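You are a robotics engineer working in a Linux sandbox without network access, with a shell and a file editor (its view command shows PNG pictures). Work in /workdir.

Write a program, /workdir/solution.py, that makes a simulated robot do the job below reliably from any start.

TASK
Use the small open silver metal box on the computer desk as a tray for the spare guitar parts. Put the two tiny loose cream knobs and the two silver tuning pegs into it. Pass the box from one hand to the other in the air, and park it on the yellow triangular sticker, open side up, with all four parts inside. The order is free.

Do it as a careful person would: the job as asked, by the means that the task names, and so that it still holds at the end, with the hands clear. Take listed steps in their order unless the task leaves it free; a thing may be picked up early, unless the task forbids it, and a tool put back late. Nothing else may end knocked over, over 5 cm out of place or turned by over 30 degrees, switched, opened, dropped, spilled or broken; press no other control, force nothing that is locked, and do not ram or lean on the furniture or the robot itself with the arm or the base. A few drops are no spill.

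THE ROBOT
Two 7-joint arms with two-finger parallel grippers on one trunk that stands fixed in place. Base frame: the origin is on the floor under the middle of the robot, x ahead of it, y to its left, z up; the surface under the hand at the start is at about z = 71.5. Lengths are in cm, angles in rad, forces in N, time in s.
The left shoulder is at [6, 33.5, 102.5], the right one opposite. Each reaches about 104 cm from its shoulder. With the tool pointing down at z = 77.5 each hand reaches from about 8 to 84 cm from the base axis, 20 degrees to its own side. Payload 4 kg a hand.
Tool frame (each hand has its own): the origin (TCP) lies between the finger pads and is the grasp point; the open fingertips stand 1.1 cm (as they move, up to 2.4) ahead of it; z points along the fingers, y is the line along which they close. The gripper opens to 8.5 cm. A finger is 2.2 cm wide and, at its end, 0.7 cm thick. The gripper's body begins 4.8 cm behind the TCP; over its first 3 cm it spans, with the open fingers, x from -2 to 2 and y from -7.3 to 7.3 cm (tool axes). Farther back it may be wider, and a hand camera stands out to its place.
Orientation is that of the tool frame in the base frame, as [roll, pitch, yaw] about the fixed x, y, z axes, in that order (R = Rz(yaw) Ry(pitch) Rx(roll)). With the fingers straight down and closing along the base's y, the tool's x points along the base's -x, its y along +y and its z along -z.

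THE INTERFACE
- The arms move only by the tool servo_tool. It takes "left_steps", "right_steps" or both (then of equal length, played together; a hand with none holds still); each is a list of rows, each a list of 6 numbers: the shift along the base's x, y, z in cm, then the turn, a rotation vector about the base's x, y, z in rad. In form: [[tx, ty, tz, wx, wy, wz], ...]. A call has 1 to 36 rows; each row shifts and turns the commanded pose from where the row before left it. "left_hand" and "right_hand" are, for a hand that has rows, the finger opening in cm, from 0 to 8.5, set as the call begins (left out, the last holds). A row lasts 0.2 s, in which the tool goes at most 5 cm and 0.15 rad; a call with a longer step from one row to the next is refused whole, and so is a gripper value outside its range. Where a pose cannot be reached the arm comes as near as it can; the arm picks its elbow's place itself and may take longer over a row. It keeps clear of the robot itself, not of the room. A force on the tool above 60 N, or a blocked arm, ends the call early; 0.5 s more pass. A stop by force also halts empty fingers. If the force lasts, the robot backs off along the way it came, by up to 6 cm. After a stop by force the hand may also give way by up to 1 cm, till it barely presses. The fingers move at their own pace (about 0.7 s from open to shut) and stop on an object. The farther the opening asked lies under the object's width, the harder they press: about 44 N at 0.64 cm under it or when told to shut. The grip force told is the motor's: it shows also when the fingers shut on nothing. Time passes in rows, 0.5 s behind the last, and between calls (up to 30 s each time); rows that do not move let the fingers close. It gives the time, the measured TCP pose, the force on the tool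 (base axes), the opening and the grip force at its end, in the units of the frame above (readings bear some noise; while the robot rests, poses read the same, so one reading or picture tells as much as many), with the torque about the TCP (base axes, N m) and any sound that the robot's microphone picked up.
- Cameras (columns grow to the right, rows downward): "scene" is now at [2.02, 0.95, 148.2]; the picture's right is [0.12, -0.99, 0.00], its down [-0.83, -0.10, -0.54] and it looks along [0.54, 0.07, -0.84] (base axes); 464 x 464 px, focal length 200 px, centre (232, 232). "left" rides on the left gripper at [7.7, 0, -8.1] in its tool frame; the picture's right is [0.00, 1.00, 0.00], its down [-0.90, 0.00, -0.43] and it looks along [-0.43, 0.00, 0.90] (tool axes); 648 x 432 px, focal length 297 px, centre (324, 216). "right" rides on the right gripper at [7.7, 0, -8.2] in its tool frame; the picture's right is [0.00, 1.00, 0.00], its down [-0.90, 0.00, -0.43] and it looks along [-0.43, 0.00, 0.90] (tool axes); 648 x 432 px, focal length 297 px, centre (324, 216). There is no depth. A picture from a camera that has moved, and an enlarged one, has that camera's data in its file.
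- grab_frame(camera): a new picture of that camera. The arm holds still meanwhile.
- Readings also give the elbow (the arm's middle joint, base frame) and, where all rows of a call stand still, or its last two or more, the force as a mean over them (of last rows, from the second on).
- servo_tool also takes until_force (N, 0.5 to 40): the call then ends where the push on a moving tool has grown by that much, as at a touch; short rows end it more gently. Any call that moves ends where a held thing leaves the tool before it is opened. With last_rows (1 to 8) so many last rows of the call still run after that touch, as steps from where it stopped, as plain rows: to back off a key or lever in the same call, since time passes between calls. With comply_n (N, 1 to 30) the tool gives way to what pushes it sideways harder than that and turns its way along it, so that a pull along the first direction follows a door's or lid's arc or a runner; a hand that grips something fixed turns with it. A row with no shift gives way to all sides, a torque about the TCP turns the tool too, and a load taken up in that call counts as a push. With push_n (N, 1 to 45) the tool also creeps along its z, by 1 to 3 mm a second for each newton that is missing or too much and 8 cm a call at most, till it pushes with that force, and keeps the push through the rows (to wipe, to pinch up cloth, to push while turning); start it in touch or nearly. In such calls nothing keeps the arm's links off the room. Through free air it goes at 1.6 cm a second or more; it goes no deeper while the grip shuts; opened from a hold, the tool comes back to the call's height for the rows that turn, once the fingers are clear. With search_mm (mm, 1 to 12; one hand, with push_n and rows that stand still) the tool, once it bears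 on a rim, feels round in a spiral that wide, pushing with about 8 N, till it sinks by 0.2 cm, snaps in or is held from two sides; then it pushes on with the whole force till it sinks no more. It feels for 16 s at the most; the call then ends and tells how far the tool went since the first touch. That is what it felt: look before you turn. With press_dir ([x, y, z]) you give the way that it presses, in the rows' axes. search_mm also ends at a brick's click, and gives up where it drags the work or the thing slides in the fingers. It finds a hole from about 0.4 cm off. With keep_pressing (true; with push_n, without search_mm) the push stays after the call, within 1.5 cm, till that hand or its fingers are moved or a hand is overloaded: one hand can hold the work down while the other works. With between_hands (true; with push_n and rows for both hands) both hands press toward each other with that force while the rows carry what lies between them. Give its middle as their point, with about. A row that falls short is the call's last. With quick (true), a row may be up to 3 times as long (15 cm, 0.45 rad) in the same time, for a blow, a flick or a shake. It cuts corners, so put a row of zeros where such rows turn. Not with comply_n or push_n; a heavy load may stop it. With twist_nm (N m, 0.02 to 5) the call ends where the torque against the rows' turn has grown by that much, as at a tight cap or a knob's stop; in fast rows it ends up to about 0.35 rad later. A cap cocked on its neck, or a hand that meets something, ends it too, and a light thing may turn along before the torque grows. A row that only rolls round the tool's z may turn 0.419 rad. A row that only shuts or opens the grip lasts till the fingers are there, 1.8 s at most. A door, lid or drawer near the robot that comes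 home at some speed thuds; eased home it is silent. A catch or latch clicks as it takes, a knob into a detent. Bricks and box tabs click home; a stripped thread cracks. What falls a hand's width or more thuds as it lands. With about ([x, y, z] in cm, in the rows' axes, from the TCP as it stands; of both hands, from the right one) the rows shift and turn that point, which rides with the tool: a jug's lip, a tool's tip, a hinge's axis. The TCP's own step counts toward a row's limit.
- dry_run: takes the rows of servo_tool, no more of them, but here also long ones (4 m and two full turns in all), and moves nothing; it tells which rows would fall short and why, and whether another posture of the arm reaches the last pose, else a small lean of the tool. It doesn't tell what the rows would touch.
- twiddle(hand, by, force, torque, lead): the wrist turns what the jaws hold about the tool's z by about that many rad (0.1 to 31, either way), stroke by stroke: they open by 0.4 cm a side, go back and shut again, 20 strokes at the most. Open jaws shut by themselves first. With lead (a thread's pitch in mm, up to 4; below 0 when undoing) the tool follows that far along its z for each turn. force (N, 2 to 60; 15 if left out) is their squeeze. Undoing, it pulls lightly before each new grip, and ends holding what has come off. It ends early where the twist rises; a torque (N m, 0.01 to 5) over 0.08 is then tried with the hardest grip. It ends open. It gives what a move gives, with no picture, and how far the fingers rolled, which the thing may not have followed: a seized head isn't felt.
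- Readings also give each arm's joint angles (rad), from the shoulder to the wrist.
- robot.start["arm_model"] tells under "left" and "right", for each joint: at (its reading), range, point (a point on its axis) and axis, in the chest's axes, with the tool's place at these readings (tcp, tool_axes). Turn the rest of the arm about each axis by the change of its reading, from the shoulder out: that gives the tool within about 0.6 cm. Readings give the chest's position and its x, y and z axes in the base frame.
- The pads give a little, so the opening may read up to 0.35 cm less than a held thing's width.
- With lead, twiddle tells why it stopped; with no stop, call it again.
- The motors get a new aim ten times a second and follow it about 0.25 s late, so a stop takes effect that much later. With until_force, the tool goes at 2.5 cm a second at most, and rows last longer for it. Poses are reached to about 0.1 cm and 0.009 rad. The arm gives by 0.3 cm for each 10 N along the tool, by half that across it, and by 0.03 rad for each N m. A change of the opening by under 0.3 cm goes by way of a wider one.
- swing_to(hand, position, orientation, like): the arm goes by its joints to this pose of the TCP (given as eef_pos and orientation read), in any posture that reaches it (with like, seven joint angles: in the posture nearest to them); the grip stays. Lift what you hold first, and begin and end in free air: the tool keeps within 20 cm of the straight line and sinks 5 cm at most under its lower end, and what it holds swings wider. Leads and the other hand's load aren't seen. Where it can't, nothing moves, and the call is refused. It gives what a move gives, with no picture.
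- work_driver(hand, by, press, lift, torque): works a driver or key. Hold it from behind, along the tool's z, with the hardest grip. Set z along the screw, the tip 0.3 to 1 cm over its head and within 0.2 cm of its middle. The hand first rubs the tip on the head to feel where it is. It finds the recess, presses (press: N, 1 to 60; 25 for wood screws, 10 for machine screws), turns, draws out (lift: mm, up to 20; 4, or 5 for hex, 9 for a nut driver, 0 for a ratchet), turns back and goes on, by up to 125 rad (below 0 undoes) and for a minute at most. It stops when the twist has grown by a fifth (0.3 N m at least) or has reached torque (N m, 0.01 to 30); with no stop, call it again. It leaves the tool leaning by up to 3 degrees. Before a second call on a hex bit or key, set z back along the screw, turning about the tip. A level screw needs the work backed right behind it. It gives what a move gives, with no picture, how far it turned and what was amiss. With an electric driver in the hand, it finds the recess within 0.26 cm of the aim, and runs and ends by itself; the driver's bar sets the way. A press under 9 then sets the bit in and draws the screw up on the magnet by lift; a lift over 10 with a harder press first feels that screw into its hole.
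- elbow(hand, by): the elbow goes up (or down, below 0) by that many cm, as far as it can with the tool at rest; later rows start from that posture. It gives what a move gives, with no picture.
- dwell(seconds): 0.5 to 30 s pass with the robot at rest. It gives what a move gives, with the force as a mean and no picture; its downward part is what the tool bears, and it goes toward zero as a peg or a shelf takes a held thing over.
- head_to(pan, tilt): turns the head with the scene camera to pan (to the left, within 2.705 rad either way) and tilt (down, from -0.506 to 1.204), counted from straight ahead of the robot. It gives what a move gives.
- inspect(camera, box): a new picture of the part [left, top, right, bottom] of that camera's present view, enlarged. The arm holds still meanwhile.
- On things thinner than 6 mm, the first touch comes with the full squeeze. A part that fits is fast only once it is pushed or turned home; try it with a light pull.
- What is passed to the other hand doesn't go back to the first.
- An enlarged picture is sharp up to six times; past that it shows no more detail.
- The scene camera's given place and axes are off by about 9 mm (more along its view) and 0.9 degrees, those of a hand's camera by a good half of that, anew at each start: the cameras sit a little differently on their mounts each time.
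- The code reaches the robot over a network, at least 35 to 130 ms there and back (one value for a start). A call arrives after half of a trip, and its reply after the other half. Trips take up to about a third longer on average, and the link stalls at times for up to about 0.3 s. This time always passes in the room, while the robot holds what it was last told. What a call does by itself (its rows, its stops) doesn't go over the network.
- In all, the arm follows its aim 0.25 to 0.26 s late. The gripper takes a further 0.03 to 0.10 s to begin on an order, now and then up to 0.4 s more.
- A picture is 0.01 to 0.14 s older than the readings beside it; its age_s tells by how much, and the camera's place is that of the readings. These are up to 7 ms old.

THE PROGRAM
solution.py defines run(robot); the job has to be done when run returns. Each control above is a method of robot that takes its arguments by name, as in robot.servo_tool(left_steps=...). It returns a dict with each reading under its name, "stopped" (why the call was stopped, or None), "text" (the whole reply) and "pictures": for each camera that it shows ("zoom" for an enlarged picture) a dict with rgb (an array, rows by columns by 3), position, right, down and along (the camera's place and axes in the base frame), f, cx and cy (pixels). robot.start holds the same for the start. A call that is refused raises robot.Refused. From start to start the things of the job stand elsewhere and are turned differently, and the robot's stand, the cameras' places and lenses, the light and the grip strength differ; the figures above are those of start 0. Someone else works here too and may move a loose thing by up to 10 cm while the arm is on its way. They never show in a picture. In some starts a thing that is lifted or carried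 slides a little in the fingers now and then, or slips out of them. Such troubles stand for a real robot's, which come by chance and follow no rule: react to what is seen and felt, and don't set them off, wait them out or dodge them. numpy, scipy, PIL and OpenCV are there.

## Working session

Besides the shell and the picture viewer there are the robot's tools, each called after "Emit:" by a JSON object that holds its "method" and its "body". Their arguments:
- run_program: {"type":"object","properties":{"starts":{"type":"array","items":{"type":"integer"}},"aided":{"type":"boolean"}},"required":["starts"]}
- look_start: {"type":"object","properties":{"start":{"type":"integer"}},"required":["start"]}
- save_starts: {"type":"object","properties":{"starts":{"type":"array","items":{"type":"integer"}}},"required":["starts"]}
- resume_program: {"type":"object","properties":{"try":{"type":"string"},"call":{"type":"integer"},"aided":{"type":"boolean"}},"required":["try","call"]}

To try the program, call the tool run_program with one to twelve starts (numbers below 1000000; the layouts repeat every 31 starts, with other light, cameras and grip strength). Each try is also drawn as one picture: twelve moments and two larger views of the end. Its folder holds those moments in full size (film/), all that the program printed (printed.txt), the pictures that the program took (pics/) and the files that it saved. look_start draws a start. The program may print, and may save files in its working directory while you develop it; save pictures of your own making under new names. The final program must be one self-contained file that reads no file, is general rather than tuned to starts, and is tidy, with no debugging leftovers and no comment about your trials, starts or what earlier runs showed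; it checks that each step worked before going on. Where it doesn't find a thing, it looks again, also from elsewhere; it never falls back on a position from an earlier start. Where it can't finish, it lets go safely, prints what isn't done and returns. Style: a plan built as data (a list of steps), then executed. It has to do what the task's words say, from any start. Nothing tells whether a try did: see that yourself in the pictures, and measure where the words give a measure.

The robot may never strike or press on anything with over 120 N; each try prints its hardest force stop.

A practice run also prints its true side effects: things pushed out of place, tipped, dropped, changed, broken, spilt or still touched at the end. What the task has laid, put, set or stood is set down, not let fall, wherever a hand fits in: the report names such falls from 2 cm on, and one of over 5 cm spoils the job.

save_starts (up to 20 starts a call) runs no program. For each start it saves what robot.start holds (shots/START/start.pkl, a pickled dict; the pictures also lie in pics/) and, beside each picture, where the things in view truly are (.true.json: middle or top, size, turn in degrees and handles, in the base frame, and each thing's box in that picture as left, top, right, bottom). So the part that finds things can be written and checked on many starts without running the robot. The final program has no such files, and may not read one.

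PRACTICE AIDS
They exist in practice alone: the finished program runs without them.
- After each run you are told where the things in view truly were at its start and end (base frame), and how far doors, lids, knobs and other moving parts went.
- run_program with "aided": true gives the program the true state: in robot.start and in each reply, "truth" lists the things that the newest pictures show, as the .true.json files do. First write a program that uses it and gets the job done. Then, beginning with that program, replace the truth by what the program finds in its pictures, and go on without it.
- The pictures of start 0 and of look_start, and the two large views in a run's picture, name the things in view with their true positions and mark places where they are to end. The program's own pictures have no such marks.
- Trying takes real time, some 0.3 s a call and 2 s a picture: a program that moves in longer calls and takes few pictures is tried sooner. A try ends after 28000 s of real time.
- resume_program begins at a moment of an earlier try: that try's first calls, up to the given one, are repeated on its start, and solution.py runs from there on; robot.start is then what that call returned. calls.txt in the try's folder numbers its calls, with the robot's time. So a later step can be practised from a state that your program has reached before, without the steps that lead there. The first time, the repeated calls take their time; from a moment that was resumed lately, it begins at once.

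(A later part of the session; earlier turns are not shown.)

```bash
cd /workdir; cat src/65_look.py; sed -n 1,70p runs/022_start117/trace.txt | cut -c1-220
```

```text
# ---------------------------------------------------------------- looking

# Looks: the hand, the target (desk frame), the azimuth and tilt of the fingers, and the camera's distance.
STRIP_LOOKS = [
    ("left", (9, -14, 0), 0, -15, 30), ("left", (8, -18, 0), 45, 5, 26),
    ("left", (8, -32, 0), -10, 25, 28), ("left", (8, -25, 0), -50, 5, 26),
    ("right", (8, -62, 0), 0, 0, 34), ("right", (8, -55, 0), 45, 10, 28),
    ("right", (8, -44, 0), 0, 25, 28), ("right", (8, -50, 0), -40, 5, 26),
]
RISER_LOOKS = [("right", (28, -68, 9), 0, 10, 24), ("right", (29, -73, 10), -30, 15, 22)]
WIDE_LOOKS = [
    ("right", (24, -45, 3), 0, 5, 32), ("right", (10, -75, 0), 0, 20, 28), ("right", (18, -68, 0), -10, 40, 26),
    ("left", (24, -24, 3), 0, 0, 32), ("left", (22, -6, 0), 0, 0, 28), ("left", (9, -38, 0), -30, 30, 24),
]
OVERVIEWS = [(114, 0.0, 1.0), (120, 0.3, 0.85), (126, -0.3, 0.85)]      # height of the hands, pan and tilt of the head

# The support from the pictures that a thing needs ...
SURE = {"box": 0.8, "knob": 0.9, "peg": 0.48}       # to be taken as found where it was not expected
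LIKELY = {"box": 0.6, "knob": 0.62, "peg": 0.33}    # to be worth a closer look
KEPT = {"box": 0.45, "knob": 0.42, "peg": 0.27}     # to count as still there
SEEN_INSIDE = 0.3                                   # against the box's metal
SEEN_HELD = 0.8                                     # as the box in a hand


def viewpoint(body, hand, target, azimuth, tilt, distance):
    """A posture that points the hand's camera at a target with nothing between, about as wished."""
    leans = [change for change in (0, -12, 12, -25, 25, 38) if tilt + change <= 40]
    options = list(itertools.product((0, -15, 15, -30, 30, -50, 50, -75, 75), leans, (0, 4, 9, 16)))
    costs = np.array([abs(a) / 15 + abs(t) / 12 + d / 5 for a, t, d in options])
    tools = []
    for a, t, d in options:
        axes = aim(azimuth + a, tilt + t)
        tools.append(pose(target - axes @ (CAMERA[:3, 3] + (distance + d) * CAMERA[:3, 2]), axes))
    tools, obstacles = np.array(tools), body.obstacles(hand)
    eyes = carry(tools, [CAMERA[:3, 3]])
    sight = Obstacles(body.furniture()[1:]).distance(eyes + np.linspace(0, 0.85, 20)[:, None] * (target - eyes))
    costs += 8 * shortfall(np.maximum(sight.min(1), -0.5), 2.0)
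    balls = body.balls(hand) if body.loads[hand] else hand_balls(8.5, fine=False)
    usable = (obstacles.clearance(tools, balls) > 2) & body.arms[hand].reaches(tools)
    for i in np.argsort(costs):
        routes = body.routes(hand, [tools[i]], body.other_arm(hand)) if usable[i] else ()
        if len(routes) and routes.cost.min() < 3:
            return routes.best(body.joints(hand))
    return None


class Eyes:
    """Takes pictures, and keeps what the body knows of the desk and the things true to them."""

    def __init__(self, body):
        self.body = body
        self.mounts = dict.fromkeys(HANDS, np.zeros(6))
        self.woods = dict.fromkeys(HANDS, 0.9)
        self.latest = {}        # each hand's last whole picture

    # Pictures.

    def screens(self):
        body = self.body
        hands = [s for hand in HANDS for s in hand_solids(body.tool(hand), body.opening(hand))]
        return None if body.desk is None else Obstacles([s.within(body.desk) for s in FURNITURE[1:]] + hands)

    def snap(self, hand, target=None, radius=None):
        """A picture of a hand's camera; an enlarged one where a target is given."""
        body = self.body
        body.held()
        if target is None:
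            picture = self.latest[hand] = body.call("grab_frame", camera=hand)["pictures"][hand]
        else:
            whole = View.of(self.latest[hand], hand, None)
            whole.told = body.tool(hand) @ CAMERA
            size = np.array(whole.mount(self.mounts[hand]).rgb.shape[1::-1])
            half = size / size[1] * np.clip(radius * whole.scale(target), size[1] / 10, size[1] / 2)
            middle = np.clip(whole.project(target), half, size - half)
            box = np.r_[middle - half, middle + half].round().astype(int).tolist()
            picture = body.call("inspect", camera=hand, box=box)["pictures"]["zoom"]
        view = View.of(picture, hand, self.screens()).mount(self.mounts[hand])
        view.wood = self.woods[hand]
        return view

    def look(self, hand, target, azimuth, tilt, distance):
        """Goes to look at a place in the desk frame, with the given hand or else the other one, an empty one first.

        Gives a list of the one view, or of none if it can't be had.
        """
        body = self.body
        for hand in sorted((hand, OTHER[hand]), key=lambda either: bool(body.loads[either])):
            body.rest(OTHER[hand])
            posture = viewpoint(body, hand, carry(body.desk, target), azimuth, tilt, distance)
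            if posture is not None:
                body.travel(hand, posture)
                if not body.loads[hand]:
                    body.fingers(hand, 8.5)
                return [self.snap(hand).without(body.held())]
        return []

    def look_from(self, looks):
        return [view for look in looks for view in self.look(*look)]

    def looks_at(self, place, distance, spread=30):
        """Two looks at a place from different sides, by the hand that is nearer."""
        target = carry(np.linalg.inv(self.body.desk), place)
        target = ground([np.clip(target, (4, -80, 0), (32, -4, 0))])[0]
        hand = "left" if target[1] > -32 else "right"
        return [(hand, target, spread, 0, distance), (hand, target, -spread, 10, distance)]

    def others(self, thing):
        return [other for other in self.body.things if other is not thing]

    # The desk.

    def find_desk(self):
        body = self.body
        views = [View.of(picture, camera, None) for camera, picture in body.robot.start["pictures"].items()]
        for height, pan, tilt in OVERVIEWS:
            for hand in HANDS:
                body.line(hand, shifted(body.tool(hand), max(height - body.tool(hand)[2, 3], 0) * UP), step=3)
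            body.call("head_to", pan=pan, tilt=tilt)
            views += [View.of(body.call("grab_frame", camera="scene")["pictures"]["scene"], "scene", None)]
            views += [self.snap(hand) for hand in HANDS]
            desk, _ = locate_desk(views, pose((45, 45, DESK_HEIGHT)), *WIDE_SEARCH)
            desk, clearness = locate_desk([view for view in views if view.hand in HANDS], desk, *ROUGH_SEARCH)
            if clearness > 0.35:
                body.desk, body.doubt = desk, 1.5
                for view in views[-2:]:
                    view.screens = self.screens()
                return views[-2:]
        raise Trouble("the desk was not found")

    def survey(self):
        """Finds the desk, sets both hand cameras on its grain, and finds the sticker and the things."""
        body = self.body
        views = self.find_desk() if body.desk is None else []
        views += self.look_from(STRIP_LOOKS)
        heights = []
        for hand in HANDS:
            own = [view for view in views if view.hand == hand]
            self.mounts[hand], height = calibrate(own, body.desk)
            heights.append(height)
            grid = plane_grid(body.desk, (1, 16), (-70, -1), 0, 1.0)
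            self.woods[hand] = float(np.nanmedian(mosaic(own, [view.warmth() for view in own], grid)))
            for view in own:
                view.wood = self.woods[hand]
        desk = shifted(body.desk, (np.mean(heights) - body.desk[2, 3]) * UP)
        for search in (ROUGH_SEARCH, FINE_SEARCH):
            desk, clearness = locate_desk(views, desk, *search)
        if clearness < 0.35:
            raise Trouble("the desk's edges are not where they seemed to be")
        body.desk, body.doubt, body.things = desk, 0.0, []
        riser = self.look_from(RISER_LOOKS)
        for kind, seen in (("box", views), ("knob", riser), ("knob", riser), ("peg", views), ("peg", views)):
            spots = [spot for spot in self.spots(kind, seen) if kind == "knob" or spot[2] < desk[2, 3] + 0.5]
            score, thing = self.pick_out(kind, seen, spots, RESTS[kind][:1])
            if score > LIKELY[kind]:
                body.things.append(thing)
        looks = iter(WIDE_LOOKS)
        while (sticker := locate_sticker([view.without(body.things) for view in views], desk)) is None:
            look = next(looks, None)
            if look is None:
                raise Trouble("the sticker was not found")
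            views += self.look(*look)
        body.sticker = sticker

    # The things.

    def spots(self, kind, views, around=None, reach=np.inf):
        """The pale spots in the views, within reach of a place, that are not things known already."""
        spots = pale_spots([view.without(self.body.things) for view in views], self.body.desk, kind) if views else ()
        return [spot for spot in spots if around is None or np.linalg.norm((spot - around)[:2]) < reach]

    def pick_out(self, kind, views, spots, rests, zoom=False):
        """The support for the likeliest new thing at one of the first few spots, and that thing.

        With `zoom` the camera of the last view also takes an enlarged picture of each spot.
        """
        body, found = self.body, [(0, None)]
        views = [view.without(body.things) for view in views]
        for spot in spots[:5]:
            seen = list(views)
            if zoom and kind != "box" and views[-1].shows(np.array([spot + UP]))[0]:
                seen.append(self.snap(views[-1].hand, spot + UP, 4).without(body.things))
            thing, score = max((fit(seen, kind, resting(kind, place, some), SPOT_ERRORS[kind])
                                for place in footings(body.desk, spot) for some in (rests[:1], rests[1:]) if some),
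                               key=lambda entry: entry[1])
            thing.views = seen
            doubts = sum(np.linalg.norm(thing.place - missed.place) < 1 for missed in body.missing(kind))
            found.append((score * 0.93 ** doubts, thing))
            if found[-1][0] > SURE[kind]:
                break
        return max(found, key=lambda entry: entry[0])

    def pick_out_near(self, kind, views, place, reach):
        """The same for a thing that lies anyhow within reach of a place. A likely one is looked at from nearer."""
        score, thing = self.pick_out(kind, views, self.spots(kind, views, place, reach), RESTS[kind], zoom=True)
        if LIKELY[kind] < score < SURE[kind]:
            middle = carry(thing.frame, UP)
            spot = middle + (thing.bottom() - middle[2]) * UP
            nearer = self.look_from(self.looks_at(spot, 26 if kind == "box" else 20, spread=50))
            if len(nearer) == 2:
                spots = [spot, *self.spots(kind, nearer, spot, RADIUS[kind] + 1)]
                return self.pick_out(kind, nearer, spots, RESTS[kind], zoom=True)
        return score, thing

    def pick_out_inside(self, kind, box):
        """Looks into the box for a part that has fallen in, and tells whether there is one."""
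        body = self.body
        views = [self.snap(view.hand, box.place + UP, 7).without(self.others(box) + body.stowed(box))
                 for look in self.looks_at(box.place, 22) for view in self.look(*look)]
        found = [fit(views, kind, resting(kind, carry(box.frame, (x, y, FLOOR)), RESTS[kind]), 1.3)
                 for x in (-3.8, -1.3, 1.3, 3.8) for y in (-1.1, 1.1)]
        part, score = max(found, key=lambda entry: entry[1] * inside(box, entry[0]))
        if score < SEEN_INSIDE or not inside(box, part):
            return False
        body.things.append(part)
        body.stow(part, box)
        return True

    def search(self, kind):
        """Looks for a missing thing round its last places, then all over the desk. Gives None if it lies in the box."""
        body, missed = self.body, self.body.missing(kind)[:2]
        looks = STRIP_LOOKS[4:] + RISER_LOOKS + WIDE_LOOKS + STRIP_LOOKS[:4]
        rounds = [(looks[i:i + 2], carry(body.desk, looks[i][1]), np.inf) for i in range(0, len(looks), 2)]
        if missed:
            rounds.sort(key=lambda entry: np.linalg.norm(entry[1] - missed[0].place))
            rounds = [(self.looks_at(thing.place, 30), thing.place, STRAY + 2) for thing in missed] + rounds
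        for hand in HANDS:
            body.rise(hand, 10)
        found = []
        for number, (pair, place, reach) in enumerate(rounds):
            found.append(self.pick_out_near(kind, self.look_from(pair), place, reach))
            if found[-1][0] > SURE[kind]:
                break
            for box in body.known("box") if missed and number == len(missed) - 1 else ():
                if np.linalg.norm((missed[0].place - box.place)[:2]) < STRAY and self.pick_out_inside(kind, box):
                    return None
        score, thing = max(found, key=lambda entry: entry[0])
        if score < LIKELY[kind]:
            raise Trouble(f"the {kind} was not found")
        if kind == "box" and missed and thing.frame[:3, 0] @ missed[0].frame[:3, 0] < 0:
            thing.frame = thing.frame @ pose(axes=about_z(180))
        body.things.append(thing)
        return thing

    def find(self, kind):
        """The box, or the next part of a kind to be taken; None if that turns out to lie in the box."""
        thing = max(self.body.known(kind), key=lambda thing: thing.place[1], default=None)
        return thing if thing and (thing.views or self.confirm(thing)) else self.search(kind)

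    def check(self, hand, thing):
        """Tells whether a thing is still there, and corrects its place or counts it as lost; None if it is hidden."""
        body, kind = self.body, thing.kind
        view = self.snap(hand) if kind == "box" else self.snap(hand, carry(thing.frame, UP), 4)
        view = view.without([other for other in self.others(thing) if kind != "box" or not inside(thing, other)])
        window = Window(view, carry(thing.frame, UP), RADIUS[kind] + 2, BLURS[kind][-1])
        _, showing = window.votes(thing, thing.frame[None])
        if showing < 0.3:
            return None
        seeds = nudges(thing.frame, [0], (0, -8, 8), pivot=carry(thing.frame, UP))
        seen, score = fit([view], kind, list(seeds), 1.2)
        if score < KEPT[kind]:
            body.lose(thing)
            return False
        unmoved = np.linalg.norm(carry(seen.frame, UP) - carry(thing.frame, UP)) < 0.7
        thing.views = (thing.views[-8:] if unmoved else []) + [view]
        thing.frame = fit(thing.views, kind, [seen.frame], 0.3)[0].frame
        return True

    def confirm(self, thing, hand=None):
        """Checks a thing from where a hand is; if that shows too little, from other places."""
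        there = self.check(hand, thing) if hand else None
        for look in reversed(self.looks_at(thing.place, 28 if thing.kind == "box" else 22)):
            for view in self.look(*look) if there is None else ():
                there = self.check(view.hand, thing)
        return there is not False

    def check_box_in(self, holder):
        """Corrects the box's place between the pads, where it may have slid or turned, by the other hand's camera."""
        load, tool = self.body.loads[holder], self.body.tool(holder)
        pads = carry(tool, (0, 0, tip_reach(load.width) - 1))
        freedom = {"axes": tool[:3, [0, 2]].T, "spin": tool[:3, 1], "pivot": pads}
        seeds = nudges(tool @ load.frame, [0], range(-28, 29, 7), **freedom)
        seen, score = fit([self.snap(OTHER[holder])], "box", list(seeds), 2.5, **freedom)
        if score > SEEN_HELD:
            load.frame = np.linalg.inv(tool) @ seen.frame
            load.up = load.frame[:3, 2]

    def check_stowed(self, hand, part, box):
        """Looks whether a part lies where it was let go, and keeps the view if it shows that."""
        view = self.snap(hand, carry(part.frame, UP), 4).without(self.body.stowed(box))
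        part.views = [view] if fit([view], part.kind, [part.frame], 0.3)[1] > SEEN_INSIDE else []


    #1 t1.8 servo l [ 53.04  12.04 114.09] az-90 t0 w8.5 F1.2  
    #2 t3.0 servo r [ 48.52 -24.61 114.02] az22 t0 w8.51 F0.7  
    #3 t4.2 head_ r [ 48.51 -24.61 113.97] az-12 t0 w8.51 F0.8  
    #7 t12.9 swing r [-14.   -87.45  42.48] az-10 t0 w8.51 F0.8  
    #8 t15.5 swing l [  8.88 -14.    19.65] az-180 t15 w8.5 F1.0  
    #10 t19.7 swing l [  4.57 -21.4   15.06] az49 t5 w8.5 F0.9  
    #12 t24.0 swing l [ -3.02 -30.12  13.71] az-10 t25 w8.5 F0.1  
    #14 t30.0 swing l [  4.93 -21.32  15.06] az-51 t5 w8.5 F0.9  
    #16 t35.3 swing l [-14.01   6.48  40.46] az98 t0 w8.5 F0.6  
    #17 t40.7 swing r [  1.05 -62.01  22.62] az90 t0 w8.51 F0.5  
    #19 t43.2 swing r [ -0.76 -61.07  15.67] az49 t16 w8.51 F0.2  
    #20 t44.6 swing r [  0.62 -62.41  14.24] az46 t22 w8.51 F0.8  
    #22 t50.4 swing r [ -3.19 -43.98  13.72] az-0 t25 w8.51 F0.8  
    #24 t52.5 swing r [ -1.53 -45.51  16.7 ] az-25 t17 w8.51 F1.0  
    #26 t63.9 swing r [  3.4  -52.43  22.68] az-53 t11 w8.51 F0.8  
    #27 t65.8 swing r [ 14.56 -53.78  28.41] az-8 t15 w8.51 F1.0  
    #28 t68.4 swing r [ 20.77 -68.01  25.21] az-0 t10 w8.51 F0.7  
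    #30 t70.9 swing r [ 24.91 -70.63  20.95] az-30 t15 w8.51 F0.5  
  pick_out #31 [0.95] box 0.95 [  8.6  -48.87   0.  ]  2s
  pick_out #31 [0.43, 0.25, 1.18] knob 1.18 [ 30.32 -74.33   9.9 ]  0s
  pick_out #31 [0.43, 1.11] knob 1.11 [ 29.82 -76.07   9.9 ]  0s
  pick_out #31 [0.63] peg 0.63 [  6.9  -17.62   0.  ]  2s
  pick_out #31 [0.42, 0.15, 0.1, 0.19, 0.2] peg 0.42 [ 11.69 -61.78   0.  ]  6s
  survey #31 [0.95, 0.43, 0.25, 1.18, 0.43, 1.11, 0.63, 0.42, 0.15, 0.1, 0.19, 0.2] desk [39.9 40.1 71.5] yaw-0.0 true [] sticker [ 3.06 -6.73  0.1 ] {'left': array([ 0.11, -0.23,  0.34, -0.  , -0.01, -0.  ]), 'right': a
    #32 t93.1 servo r [ 24.91 -70.63  20.93] az-30 t15 w2.6 F1.0  
    #33 t97.2 swing r [ 29.1  -68.8   27.03] az-8 t43 w2.6 F1.4  
    #34 t98.5 swing r [ 27.51 -66.16  27.98] az2 t46 w2.6 F0.7  
    #35 t101.2 swing r [ 13.28 -49.35  30.62] az46 t51 w2.6 F0.2  
    #36 t102.6 swing r [  1.02 -48.77  20.43] az71 t41 w2.6 F1.6  
    #37 t104.1 swing r [ -2.04 -54.07  11.79] az80 t30 w2.6 F0.8  
    #38 t105.2 swing r [  3.07 -54.99  11.1 ] az71 t28 w2.6 F0.6  
  check #39 [1.03, 0.96] box True [  8.59 -48.86   0.  ]  1s
    #40 t108.6 servo r [  3.74 -53.17   7.62] az71 t28 w2.6 F1.3  
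    #41 t111.0 servo r [  4.37 -51.44   4.01] az70 t28 w2.6 F0.8  
    #42 t112.3 servo r [  4.36 -51.5    3.99] az70 t28 w0.0 F0.5  
    #43 t113.1 servo r [  4.35 -51.4    4.62] az70 t28 w0.0 F0.5  
    #44 t115.3 servo r [  2.33 -57.06   4.68] az71 t28 w0.0 F1.0  
    #45 t116.5 servo r [  2.34 -57.14   7.03] az71 t28 w0.0 F0.9  
    #46 t121.6 swing r [  3.21 -60.45  13.  ] az56 t27 w0.0 F0.5  
    #47 t122.6 swing r [  0.06 -56.98  13.04] az68 t27 w0.0 F0.3  
    #48 t123.5 swing r [ -3.44 -54.15  13.22] az79 t28 w0.0 F0.5  
    #49 t124.5 swing r [ -3.85 -49.82  14.08] az84 t31 w0.0 F1.6  
    #50 t125.4 swing r [ -4.32 -46.36  14.94] az87 t33 w0.0 F0.4  
    #51 t126.4 swing r [ -2.97 -42.45  15.36] az85 t36 w0.0 F0.5  
    #52 t127.7 swing r [ -3.07 -36.62  15.6 ] az86 t39 w0.0 F0.8  
    #53 t129.2 swing r [ -0.52 -30.97  13.87] az81 t39 w0.0 F1.3  
    #54 t130.8 swing r [  0.48 -24.44  11.6 ] az78 t36 w0.0 F0.7  
    #55 t132.5 swing r [  3.18 -19.62   8.8 ] az67 t28 w0.0 F1.4  
    #56 t133.5 swing r [  5.42 -17.71  10.07] az60 t28 w0.0 F0.4  
    #57 t140.4 swing l [ 3.93 -1.3  28.94] az-98 t15 w8.5 F1.2  
    #58 t145.3 swing l [ 12.84 -11.09  17.02] az-119 t10 w8.5 F0.6  
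  check_box_in #59 [0.29] box moved[-5.39 -0.    0.58]  0s
    #60 t148.1 servo l [ 12.51 -11.72  12.99] az-120 t10 w8.5 F1.0  
    #61 t150.2 servo l [ 12.2  -12.28   9.08] az-120 t10 w8.5 F1.0  
    #62 t151.8 servo l [ 12.21 -12.28   9.1 ] az-120 t10 w0.0 F0.8  
    #63 t153.6 servo l [ 12.2  -12.28   9.1 ] az-120 t10 w8.51 F0.8  
    #64 t154.3 servo l [ 12.21 -12.28   9.1 ] az-120 t10 w8.51 F0.9  
    #65 t155.5 servo l [ 12.53 -11.65  13.  ] az-119 t10 w8.51 F1.0  
    #66 t156.7 servo l [ 12.79 -11.11  16.94] az-119 t10 w8.51 F0.2  
trouble in 'pass the box from the right hand to the left': the left hand shut to 0.00 cm at the box
    #67 t162.3 swing l [-13.9    6.88  40.52] az-84 t0 w8.51 F0.7  
    #68 t163.5 swing r [  5.39 -17.73  10.06] az60 t28 w0.0 F1.0  
    #69 t169.2 swing l [ 12.84 -11.09  16.95] az-120 t10 w8.51 F0.6  
  check_box_in #70 [0.27] box moved[-5.28  0.    0.67]  0s
    #71 t171.8 servo l [ 12.52 -11.69  13.03] az-119 t10 w8.51 F0.7  
    #72 t173.9 servo l [ 12.23 -12.18   9.09] az-119 t10 w8.51 F0.6  
    #73 t175.5 servo l [ 12.23 -12.18   9.1 ] az-119 t10 w0.01 F1.0  
    #74 t177.3 servo l [ 12.23 -12.18   9.1 ] az-119 t10 w8.54 F0.7  
    #75 t178.1 servo l [ 12.21 -12.3    9.12] az-121 t10 w8.54 F1.5  
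    #76 t179.2 servo l [ 12.59 -11.65  13.09] az-120 t10 w8.54 F0.4  
```

```bash
cd /workdir; cat dev/trace.py; ls runs/022_start117 runs/022_start117/pics | head -60; sed -n 36,62p runs/022_start117/calls.txt | cut -c1-200
```

```text
import pickle, time as _time, sys as _sys
_f=open('trace.txt','w',buffering=1); _print=print; LOG=[]; _job=[]; _n=[0]; _truth=[None]; _sc=[]
def print(*a,**k):
    _print(*a,**k,file=_f)
    if not str(a[0]).startswith('  '): _print(*a,**k)
np.set_printoptions(precision=2,suppress=True,linewidth=170)
NAMES={'open pedal shell':'box','spare guitar knob':'knob','spare tuning peg':'peg'}
def _L(p):
    d=_job[0].body.desk; return p if d is None else carry(np.linalg.inv(d),p)
_call=Body.call
def _traced(self,control,**k):
    try: r=_call(self,control,**k)
    except Trouble:
        print('  REFUSED',control,k.get('hand'),np.array(k.get('like',0)),'from',self.joints(k.get('hand','left'))); raise
    _n[0]+=1
    if r.get('pictures') and 'truth' in r: _truth[0]=r['truth']
    if 'left_eef_pos' in r:
        h=k.get('hand') or('left' if 'left_steps' in k else 'right'); T=self.tool(h)
        snd=[v for kk,v in r.items() if 'sound' in kk or 'heard' in kk]
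        print(f"    #{_n[0]} t{r['time_s']} {control[:5]} {h[0]} {_L(T[:3,3])} az{heading(T[:3,2]):.0f} t{np.degrees(np.arccos(min(1,-T[2,2]))):.0f} w{r[h+'_width']} F{np.linalg.norm(r[h+'_contact_force']):.1f} {snd or ''} {'STOP '+str(r['stopped'])[-60:] if r['stopped'] else ''}")
    return r
Body.call=_traced
_snap=Eyes.snap
def _sn(s,hand,*a):
    v=_snap(s,hand,*a); b=s.body
    fr=_sys._getframe(1); tag=fr.f_code.co_name
    LOG.append(dict(n=_n[0],tag=tag,cam=hand,zoom=bool(a),focal=v.focal,centre=v.centre,told=v.told,truth=_truth[0],desk=b.desk,
        things=[(t.kind,t.frame) for t in b.things],contents=[(t.kind,t.frame) for t in b.contents],loads={h:l and(l.thing.kind,l.frame,l.width) for h,l in b.loads.items()},
        st={k:x for k,x in b.state.items() if k not in('pictures','text','truth','arm_model')}))
    return v
Eyes.snap=_sn
_fit=fit
def fit(*a,**k):
    r=_fit(*a,**k); _sc.append((round(float(r[1]),2),r[0])); return r
def _err(t,seen=None):
    c=[x for l in LOG[::-1] for x in(l['truth'] or []) if NAMES.get(x['name'])==t.kind] if seen else [x for x in _truth[0] or [] if NAMES.get(x['name'])==t.kind]
    if not c: return ''
    bl=t.balls(); P=carry(t.frame,bl[:,:3]); mid=carry(t.frame,(0,0,{'box':1.8,'knob':.9,'peg':1.5}[t.kind]))
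    x=min(c,key=lambda x:np.linalg.norm(mid-x['centre'])); dy=heading(t.frame[:3,0])-x['yaw']-(90 if t.kind=='box' else 0); m=180 if t.kind=='box' else 360
    return f"err{mid-x['centre']}"+('' if t.kind=='knob' else f" yaw{(dy+m/2)%m-m/2:.0f}")+f" lean{lean(t.frame):.0f}/{x['tilt']}"
def _wrap(name,show):
    f=getattr(Eyes,name)
    def g(s,*a,**k):
        n=len(_sc); t0=_time.process_time(); r=f(s,*a,**k); print(f'  {name} #{_n[0]}',[x[0] for x in _sc[n:]],show(s,r,[x[1] for x in _sc[n:]],*a),f'{_time.process_time()-t0:.0f}s'); return r
    setattr(Eyes,name,g)
_wrap('pick_out',lambda s,r,F,kind,*a:f'{kind} {r[0]:.2f} '+(f'{_L(r[1].place)} {_err(r[1],1)}' if r[1] else ''))
_wrap('pick_out_inside',lambda s,r,F,kind,*a:f'{kind} {r}')
_wrap('check',lambda s,r,F,h,t:f'{t.kind} {r} {_L(t.place)} {_err(t)}')
_wrap('check_box_in',lambda s,r,F,h:f'{F[0].kind} moved{(np.linalg.inv(LOG[-1]["loads"][h][1])@np.linalg.inv(s.body.tool(h))@F[0].frame)[:3,3]} {_err(F[0])}')
_wrap('check_stowed',lambda s,r,F,h,t,b:f'{t.kind} seen={bool(t.views)} {carry(np.linalg.inv(b.frame),t.place)} {_err(t)}')
def _sv(s,r,F):
    m=[t['centre'] for t in s.body.robot.start.get('truth',[]) if t['name']=='wireless microphone']
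    return f"desk {s.body.desk[:3,3]} yaw{heading(s.body.desk[:3,0]):.1f} true {m and(m[0][0]-8.2,m[0][1]+40.4)} sticker {_L(s.body.sticker)} {s.mounts} {s.woods}"
_wrap('survey',_sv)
_ji=Job.__init__
def _j(s,r): _ji(s,r); _job.append(s)
Job.__init__=_j
_run=run
def run(robot):
    try: _run(robot)
    finally:
        print('cpu',round(_time.process_time()),'sim',_job[0].body.state['time_s']); _f.close(); e=_job[0].eyes
        pickle.dump(dict(log=LOG,mounts=e.mounts,woods=e.woods,desk=e.body.desk),open('log.pkl','wb'))
runs/022_start117:
calls.txt
film
film.png
log.pkl
pics
printed.txt
solution.py
trace.txt

runs/022_start117/pics:
000_left.json
000_left.png
000_right.json
000_right.png
000_scene.json
000_scene.png
004_scene.json
004_scene.png
005_left.json
005_left.png
006_right.json
006_right.png
010_left.json
010_left.png
013_left.json
013_left.png
015_left.json
015_left.png
018_left.json
018_left.png
023_right.json
023_right.png
026_right.json
026_right.png
029_right.json
029_right.png
031_right.json
031_right.png
036_right.json
036_right.png
039_right.json
039_right.png
050_right.json
050_right.png
074_left.json
074_left.png
088_left.json
088_left.png
101_left.json
101_left.png
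114_left.json
114_left.png
126_left.json
126_left.png
139_left.json
139_left.png
151_left.json
151_left.png
163_left.json
36 102.6 s swing_to
37 104.1 s swing_to
38 105.2 s swing_to
39 105.3 s grab_frame
40 108.6 s servo_tool
41 111.0 s servo_tool
42 112.3 s servo_tool
43 113.1 s servo_tool
44 115.3 s servo_tool
45 116.5 s servo_tool
46 121.6 s swing_to
47 122.6 s swing_to
48 123.5 s swing_to
49 124.5 s swing_to
50 125.4 s swing_to
51 126.4 s swing_to
52 127.7 s swing_to
53 129.2 s swing_to
54 130.8 s swing_to
55 132.5 s swing_to
56 133.5 s swing_to
57 140.4 s swing_to
58 145.3 s swing_to
59 145.3 s grab_frame
60 148.1 s servo_tool
61 150.2 s servo_tool
62 151.8 s servo_tool
```

```bash
cd /workdir; for f in runs/0{09,1,2}*_start*/trace.txt; do awk -v f=$f '/^    #/{ if (match($0,/ w[0-9.]+ /)) { w=substr($0,RSTART+2,RLENGTH-3)+0; if (pw==2.6 && w<0.45 && $3=="servo") print f, $0; pw=w } }' $f; done | head -40; cat runs/022_start117/printed.txt | tail -20; sed -n 1,109p src/10_head.py
```

```text
runs/009_start45/trace.txt     #164 t390.4 servo l [  8.56 -59.58   4.59] az9 t35 w0.02 F0.2  
runs/022_start117/trace.txt     #42 t112.3 servo r [  4.36 -51.5    3.99] az70 t28 w0.0 F0.5  
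trouble in 'pass the box from the right hand to the left': the left hand shut to 0.00 cm at the box
trouble in 'pass the box from the right hand to the left': the left hand shut to 0.01 cm at the box
trouble in 'pass the box from the right hand to the left': the left hand shut to 0.01 cm at the box
trouble in 'pass the box from the right hand to the left': the left hand shut to 0.00 cm at the box
trouble in 'pass the box from the right hand to the left': the left hand shut to 0.01 cm at the box
trouble in 'pass the box from the right hand to the left': the left hand shut to 0.00 cm at the box
trouble in 'pass the box from the right hand to the left': the left hand shut to 0.00 cm at the box
trouble in 'pass the box from the right hand to the left': the left hand shut to 0.00 cm at the box
not done: pass the box from the right hand to the left
not done: park the box on the sticker
not done: put the first knob into the box
not done: put the second knob into the box
not done: put the first peg into the box
not done: put the second peg into the box
not done: look the result over
cpu 62 sim 355.5
"""Pass the metal box from hand to hand, park it on the sticker and fill it with the guitar parts.

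Lengths are in cm. Poses are 4 x 4 matrices in the base frame. The desk frame has its origin on the
front left corner of the desk top, with x away from the robot and z up.
"""
import copy
import itertools
from collections import Counter
from dataclasses import dataclass, field
from typing import Callable

import cv2
import numpy as np
from scipy import ndimage, sparse
from scipy.optimize import least_squares, minimize
from scipy.sparse.csgraph import dijkstra
from scipy.spatial import cKDTree
from scipy.spatial.transform import Rotation

HANDS = ("left", "right")
OTHER = {"left": "right", "right": "left"}
UP = np.array([0.0, 0.0, 1.0])


class Trouble(Exception):
    """A step did not work; it may be tried again."""


# ---------------------------------------------------------------- poses

def pose(position=(0, 0, 0), axes=None):
    matrix = np.eye(4)
    matrix[:3, 3] = position
    if axes is not None:
        matrix[:3, :3] = axes
    return matrix


def about_z(degrees):
    return Rotation.from_euler("z", degrees, degrees=True).as_matrix()


def aim(azimuth, tilt, flipped=False):
    """Tool axes with the fingers leaning `tilt` degrees towards `azimuth` and closing level.

    The hand camera is on the lower side, or on the upper side when flipped.
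    """
    a, t = np.radians([azimuth, tilt])
    z = np.array([np.sin(t) * np.cos(a), np.sin(t) * np.sin(a), -np.cos(t)])
    y = np.array([-np.sin(a), np.cos(a), 0.0]) * (-1 if flipped else 1)
    return np.column_stack([np.cross(y, z), y, z])


def carry(frames, points):
    """Points given in a frame (or in each of several frames), in the outer frame."""
    points = np.asarray(points, float)
    if frames.ndim == 2:
        return points @ frames[:3, :3].T + frames[:3, 3]
    return points @ frames[:, :3, :3].transpose(0, 2, 1) + frames[:, None, :3, 3]


def shifted(frames, shift):
    moved = np.array(frames, float)
    moved[..., :3, 3] += shift
    return moved


def backed(frames, distance):
    """Tool poses drawn back along their fingers."""
    return shifted(frames, -distance * frames[..., :3, 2])


def gap(a, b):
    """The shift and the turn (a rotation vector) from pose a to pose b."""
    return b[:3, 3] - a[:3, 3], Rotation.from_matrix(b[:3, :3] @ a[:3, :3].T).as_rotvec()


def along(poses, count):
    """Evenly spaced poses on each of the straight moves through some poses."""
    shares, track = np.linspace(0, 1, count)[:, None], []
    for a, b in zip(poses, poses[1:]):
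        shift, turn = gap(a, b)
        track.append(shifted(np.tile(a, (count, 1, 1)), shares * shift))
        track[-1][:, :3, :3] = Rotation.from_rotvec(shares * turn).as_matrix() @ a[:3, :3]
    return np.concatenate(track)


def turned(frame, pivot, axis, degrees):
    return pose(pivot, Rotation.from_rotvec(np.radians(degrees) * axis).as_matrix()) @ shifted(frame, -pivot)


def close(a, b, distance, angle):
    shift, turn = gap(a, b)
    return np.linalg.norm(shift) < distance and np.linalg.norm(turn) < angle


def unit(vectors):
    return vectors / np.maximum(np.linalg.norm(vectors, axis=-1, keepdims=True), 1e-9)


def heading(vector):
    return np.degrees(np.arctan2(vector[1], vector[0]))


def lean(frame):
    """How far a frame's z is from upright, in degrees."""
    return np.degrees(np.arccos(np.clip(frame[2, 2], -1, 1)))
```

View /workdir/runs/022_start117/pics/050_right.png

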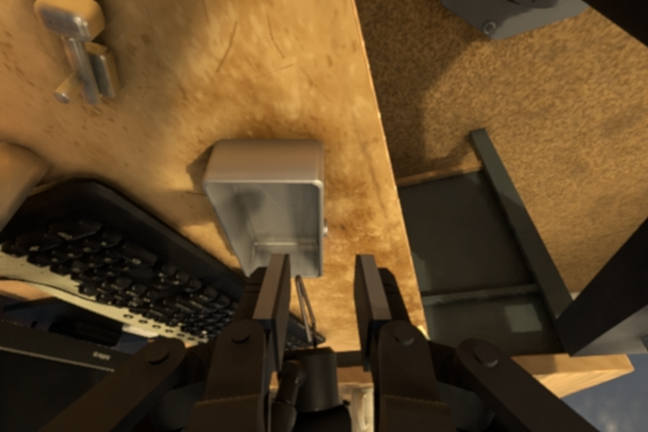

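```bash
cd /workdir; sed -n '/#158 /,/#200 /p' runs/009_start45/trace.txt | cut -c1-200; grep -l "w0\.[0-3]" runs/*/trace.txt | head -30; ls runs/022_start117/film
```

```text
    #158 t380.9 swing l [  3.8  -55.39  24.95] az1 t32 w1.28 F0.1  
    #159 t383.1 swing l [  3.95 -60.5   11.  ] az10 t35 w1.28 F0.6  
    #160 t384.3 servo l [  3.97 -60.49  10.99] az10 t35 w2.6 F1.1  
  check #161 [0.72, 0.57] peg True [  9.01 -60.55   0.  ] err[0.01 0.05 0.  ] yaw2 lean0/0 1s
    #162 t386.8 servo l [  6.21 -60.09   7.78] az11 t35 w2.6 F1.8  
    #163 t389.2 servo l [  8.57 -59.58   4.58] az9 t35 w2.6 F0.9  
    #164 t390.4 servo l [  8.56 -59.58   4.59] az9 t35 w0.02 F0.2  
    #165 t391.8 servo l [  8.56 -59.58   4.59] az9 t35 w2.61 F0.7  
    #166 t393.5 servo l [  3.97 -60.32  11.17] az9 t35 w2.61 F1.3  
trouble in 'put the second peg into the box': the left hand shut to 0.02 cm at the peg
    #167 t397.8 swing l [  3.03 -55.43  24.52] az2 t33 w2.61 F0.3  
    #168 t400.5 swing l [ 30.7  -45.1   42.89] az-8 t69 w2.61 F1.3  
    #169 t404.7 swing l [22.95 -7.37 42.97] az3 t42 w2.61 F0.9  
    #170 t407.8 swing l [-13.93   6.94  40.46] az-38 t0 w2.61 F1.3  
    #171 t414.8 swing r [ -6.9  -79.39  30.68] az58 t1 w1.71 F1.1  
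    #172 t421.0 swing r [  1.15 -65.1   17.5 ] az29 t12 w1.71 F0.9  
    #173 t422.8 servo r [  1.14 -65.06  17.53] az30 t12 w8.52 F1.3  
    #175 t429.9 swing r [ -7.98 -62.69  13.96] az-162 t10 w8.52 F0.4  
    #176 t436.1 swing r [  1.76 -56.32  17.8 ] az-29 t10 w8.52 F0.7  
  pick_out #178 [0.65] peg [ 11.64 -68.53   0.  ] err[0.04 0.07 0.  ] yaw2 lean0/0 3s
    #179 t449.1 swing r [ -3.4  -73.88  30.2 ] az-135 t9 w8.52 F0.5  
    #180 t452.6 swing r [-13.85 -87.12  42.49] az-30 t0 w8.52 F1.6  
    #181 t462.1 swing l [  7.98 -14.94  35.82] az68 t17 w2.61 F0.8  
    #182 t465.5 swing l [  9.16 -40.39  36.47] az7 t22 w2.61 F1.1  
    #183 t467.6 swing l [  3.82 -51.32  24.53] az20 t17 w2.61 F0.8  
    #184 t469.1 swing l [  1.53 -60.68  15.83] az11 t23 w2.61 F0.6  
    #185 t470.6 swing l [  6.65 -67.59  11.04] az0 t35 w2.61 F0.7  
  check #186 [0.68, 0.65] peg True [ 11.64 -68.52   0.  ] err[0.04 0.08 0.  ] yaw2 lean0/0 1s
    #187 t472.5 servo l [  8.97 -67.58   7.83] az-1 t35 w2.61 F0.6  
    #188 t474.9 servo l [ 11.22 -67.52   4.46] az0 t35 w2.61 F1.6  
    #189 t476.2 servo l [ 11.21 -67.53   4.48] az0 t35 w0.56 F1.0  
    #190 t477.2 servo l [ 11.33 -67.51   5.49] az0 t35 w0.56 F0.8  
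    #191 t478.8 servo l [  9.15 -67.69   8.02] az-0 t35 w0.56 F1.1  
    #192 t486.0 swing l [  4.85 -62.62   7.94] az1 t32 w0.56 F0.3  
    #193 t487.6 swing l [  3.75 -56.74   8.12] az5 t32 w0.56 F0.7  
    #194 t488.8 swing l [  3.89 -52.01   8.03] az12 t32 w0.56 F0.8  
    #195 t489.8 swing l [  2.72 -47.37   8.18] az18 t31 w0.56 F1.0  
    #196 t490.9 swing l [  0.35 -41.03   8.1 ] az31 t32 w0.56 F1.2  
    #197 t492.1 swing l [  0.77 -32.97   8.23] az46 t35 w0.56 F0.8  
    #198 t493.9 swing l [  3.27 -25.83   8.36] az54 t37 w0.56 F0.8  
    #199 t494.8 swing l [  3.94 -22.71   8.09] az57 t34 w0.56 F0.8  
    #200 t496.0 swing l [  4.48 -17.33   8.75] az66 t33 w0.56 F0.9  
runs/006_start3/trace.txt
runs/007_start1/trace.txt
runs/007_start10/trace.txt
runs/007_start16/trace.txt
runs/007_start24/trace.txt
runs/007_start4/trace.txt
runs/009_start31/trace.txt
runs/009_start38/trace.txt
runs/009_start39/trace.txt
runs/009_start43/trace.txt
runs/009_start44/trace.txt
runs/009_start45/trace.txt
runs/009_start51/trace.txt
runs/012_start38/trace.txt
runs/013_start38/trace.txt
runs/014_start38/trace.txt
runs/015_start35/trace.txt
runs/015_start47/trace.txt
runs/016_start38/trace.txt
runs/018_start38/trace.txt
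runs/021_start102/trace.txt
runs/021_start103/trace.txt
runs/021_start107/trace.txt
runs/021_start108/trace.txt
runs/021_start109/trace.txt
runs/021_start112/trace.txt
runs/022_start114/trace.txt
runs/022_start117/trace.txt
runs/022_start118/trace.txt
runs/022_start120/trace.txt
00_0s.png
01_20s.png
02_41s.png
03_71s.png
04_104s.png
05_129s.png
06_148s.png
07_179s.png
08_217s.png
09_264s.png
10_312s.png
11_356s.png
```

View /workdir/runs/022_start117/film.png

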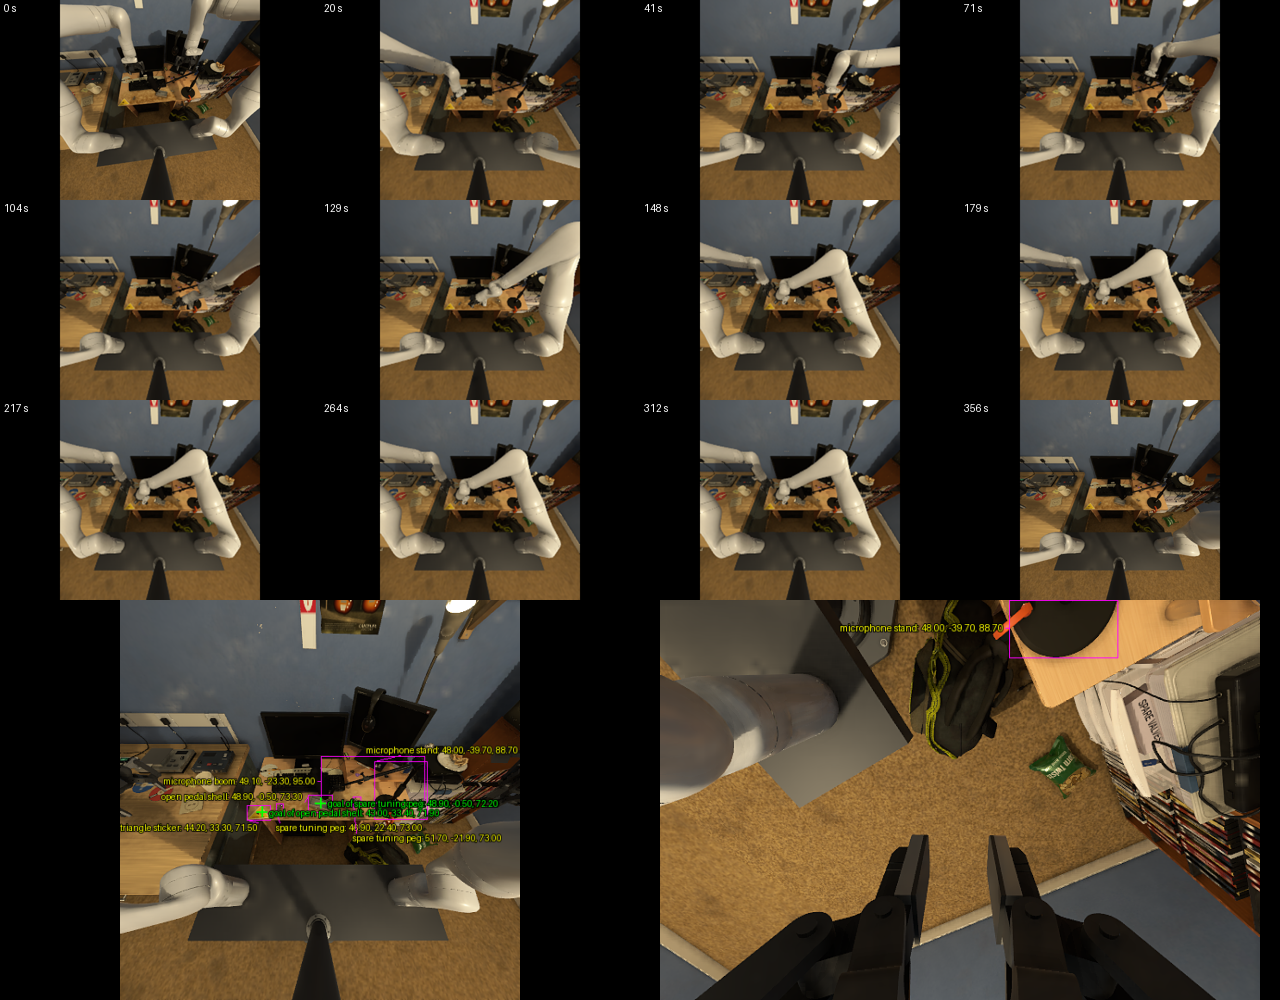

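```bash
cd /workdir; for f in runs/*/trace.txt; do n=$(grep -cE " w0\.(1|2|3)[0-9]* " $f); [ $n -gt 3 ] && echo $f $n $(grep -oE " w0\.(0|1|2|3)[0-9]* " $f | sort | uniq -c | tr -s ' \n' ' '); done; echo; cat runs/*/trace.txt | grep -oE " w0\.[0-9]* " | sort | uniq -c | head -70 | tr -s ' \n' ' '; echo; grep -h "check_box_in" runs/02[12]*/trace.txt runs/015*/trace.txt | awk '{print $3}' | tr -d '[]' | sort -n | tr '\n' ' '
```

```text
runs/007_start16/trace.txt 26 1 w0.0 13 w0.27 10 w0.28 3 w0.3
runs/007_start24/trace.txt 8 8 w0.3
runs/007_start4/trace.txt 7 1 w0.0 7 w0.27
runs/015_start35/trace.txt 7 7 w0.27
runs/015_start47/trace.txt 5 5 w0.27
runs/021_start109/trace.txt 6 6 w0.28

 83 w0.0 46 w0.01 29 w0.02 1 w0.03 2 w0.04 32 w0.27 17 w0.28 11 w0.3 3 w0.53 10 w0.54 60 w0.55 39 w0.56 84 w0.57 108 w0.58 261 w0.59 248 w0.6 218 w0.61 95 w0.62 24 w0.63 12 w0.64 4 w0.7 22 w0.94 12 w0.95 38 w0.96 11 w0.97 38 w0.98 112 w0.99 
0.17 0.17 0.19 0.2 0.21 0.27 0.28 0.29 0.76 0.81 0.83 0.91 0.93 0.94 0.95 0.96 0.96 0.97 0.97 0.97 0.98 0.98 0.98 0.99 0.99 1.0 1.0 1.01 1.01 1.02 1.02 1.02 1.02 1.03 1.05 1.05 1.07 1.07 1.09 1.14 1.16 1.16 1.17 1.17 1.18 1.18 1.18 1.19 1.2 1.21 1.21 1.22 1.23 1.23 1.25 1.26 1.27 1.27 1.27 1.28 1.28 1.29 1.29 1.3 1.31 1.32 1.34 1.35 
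```

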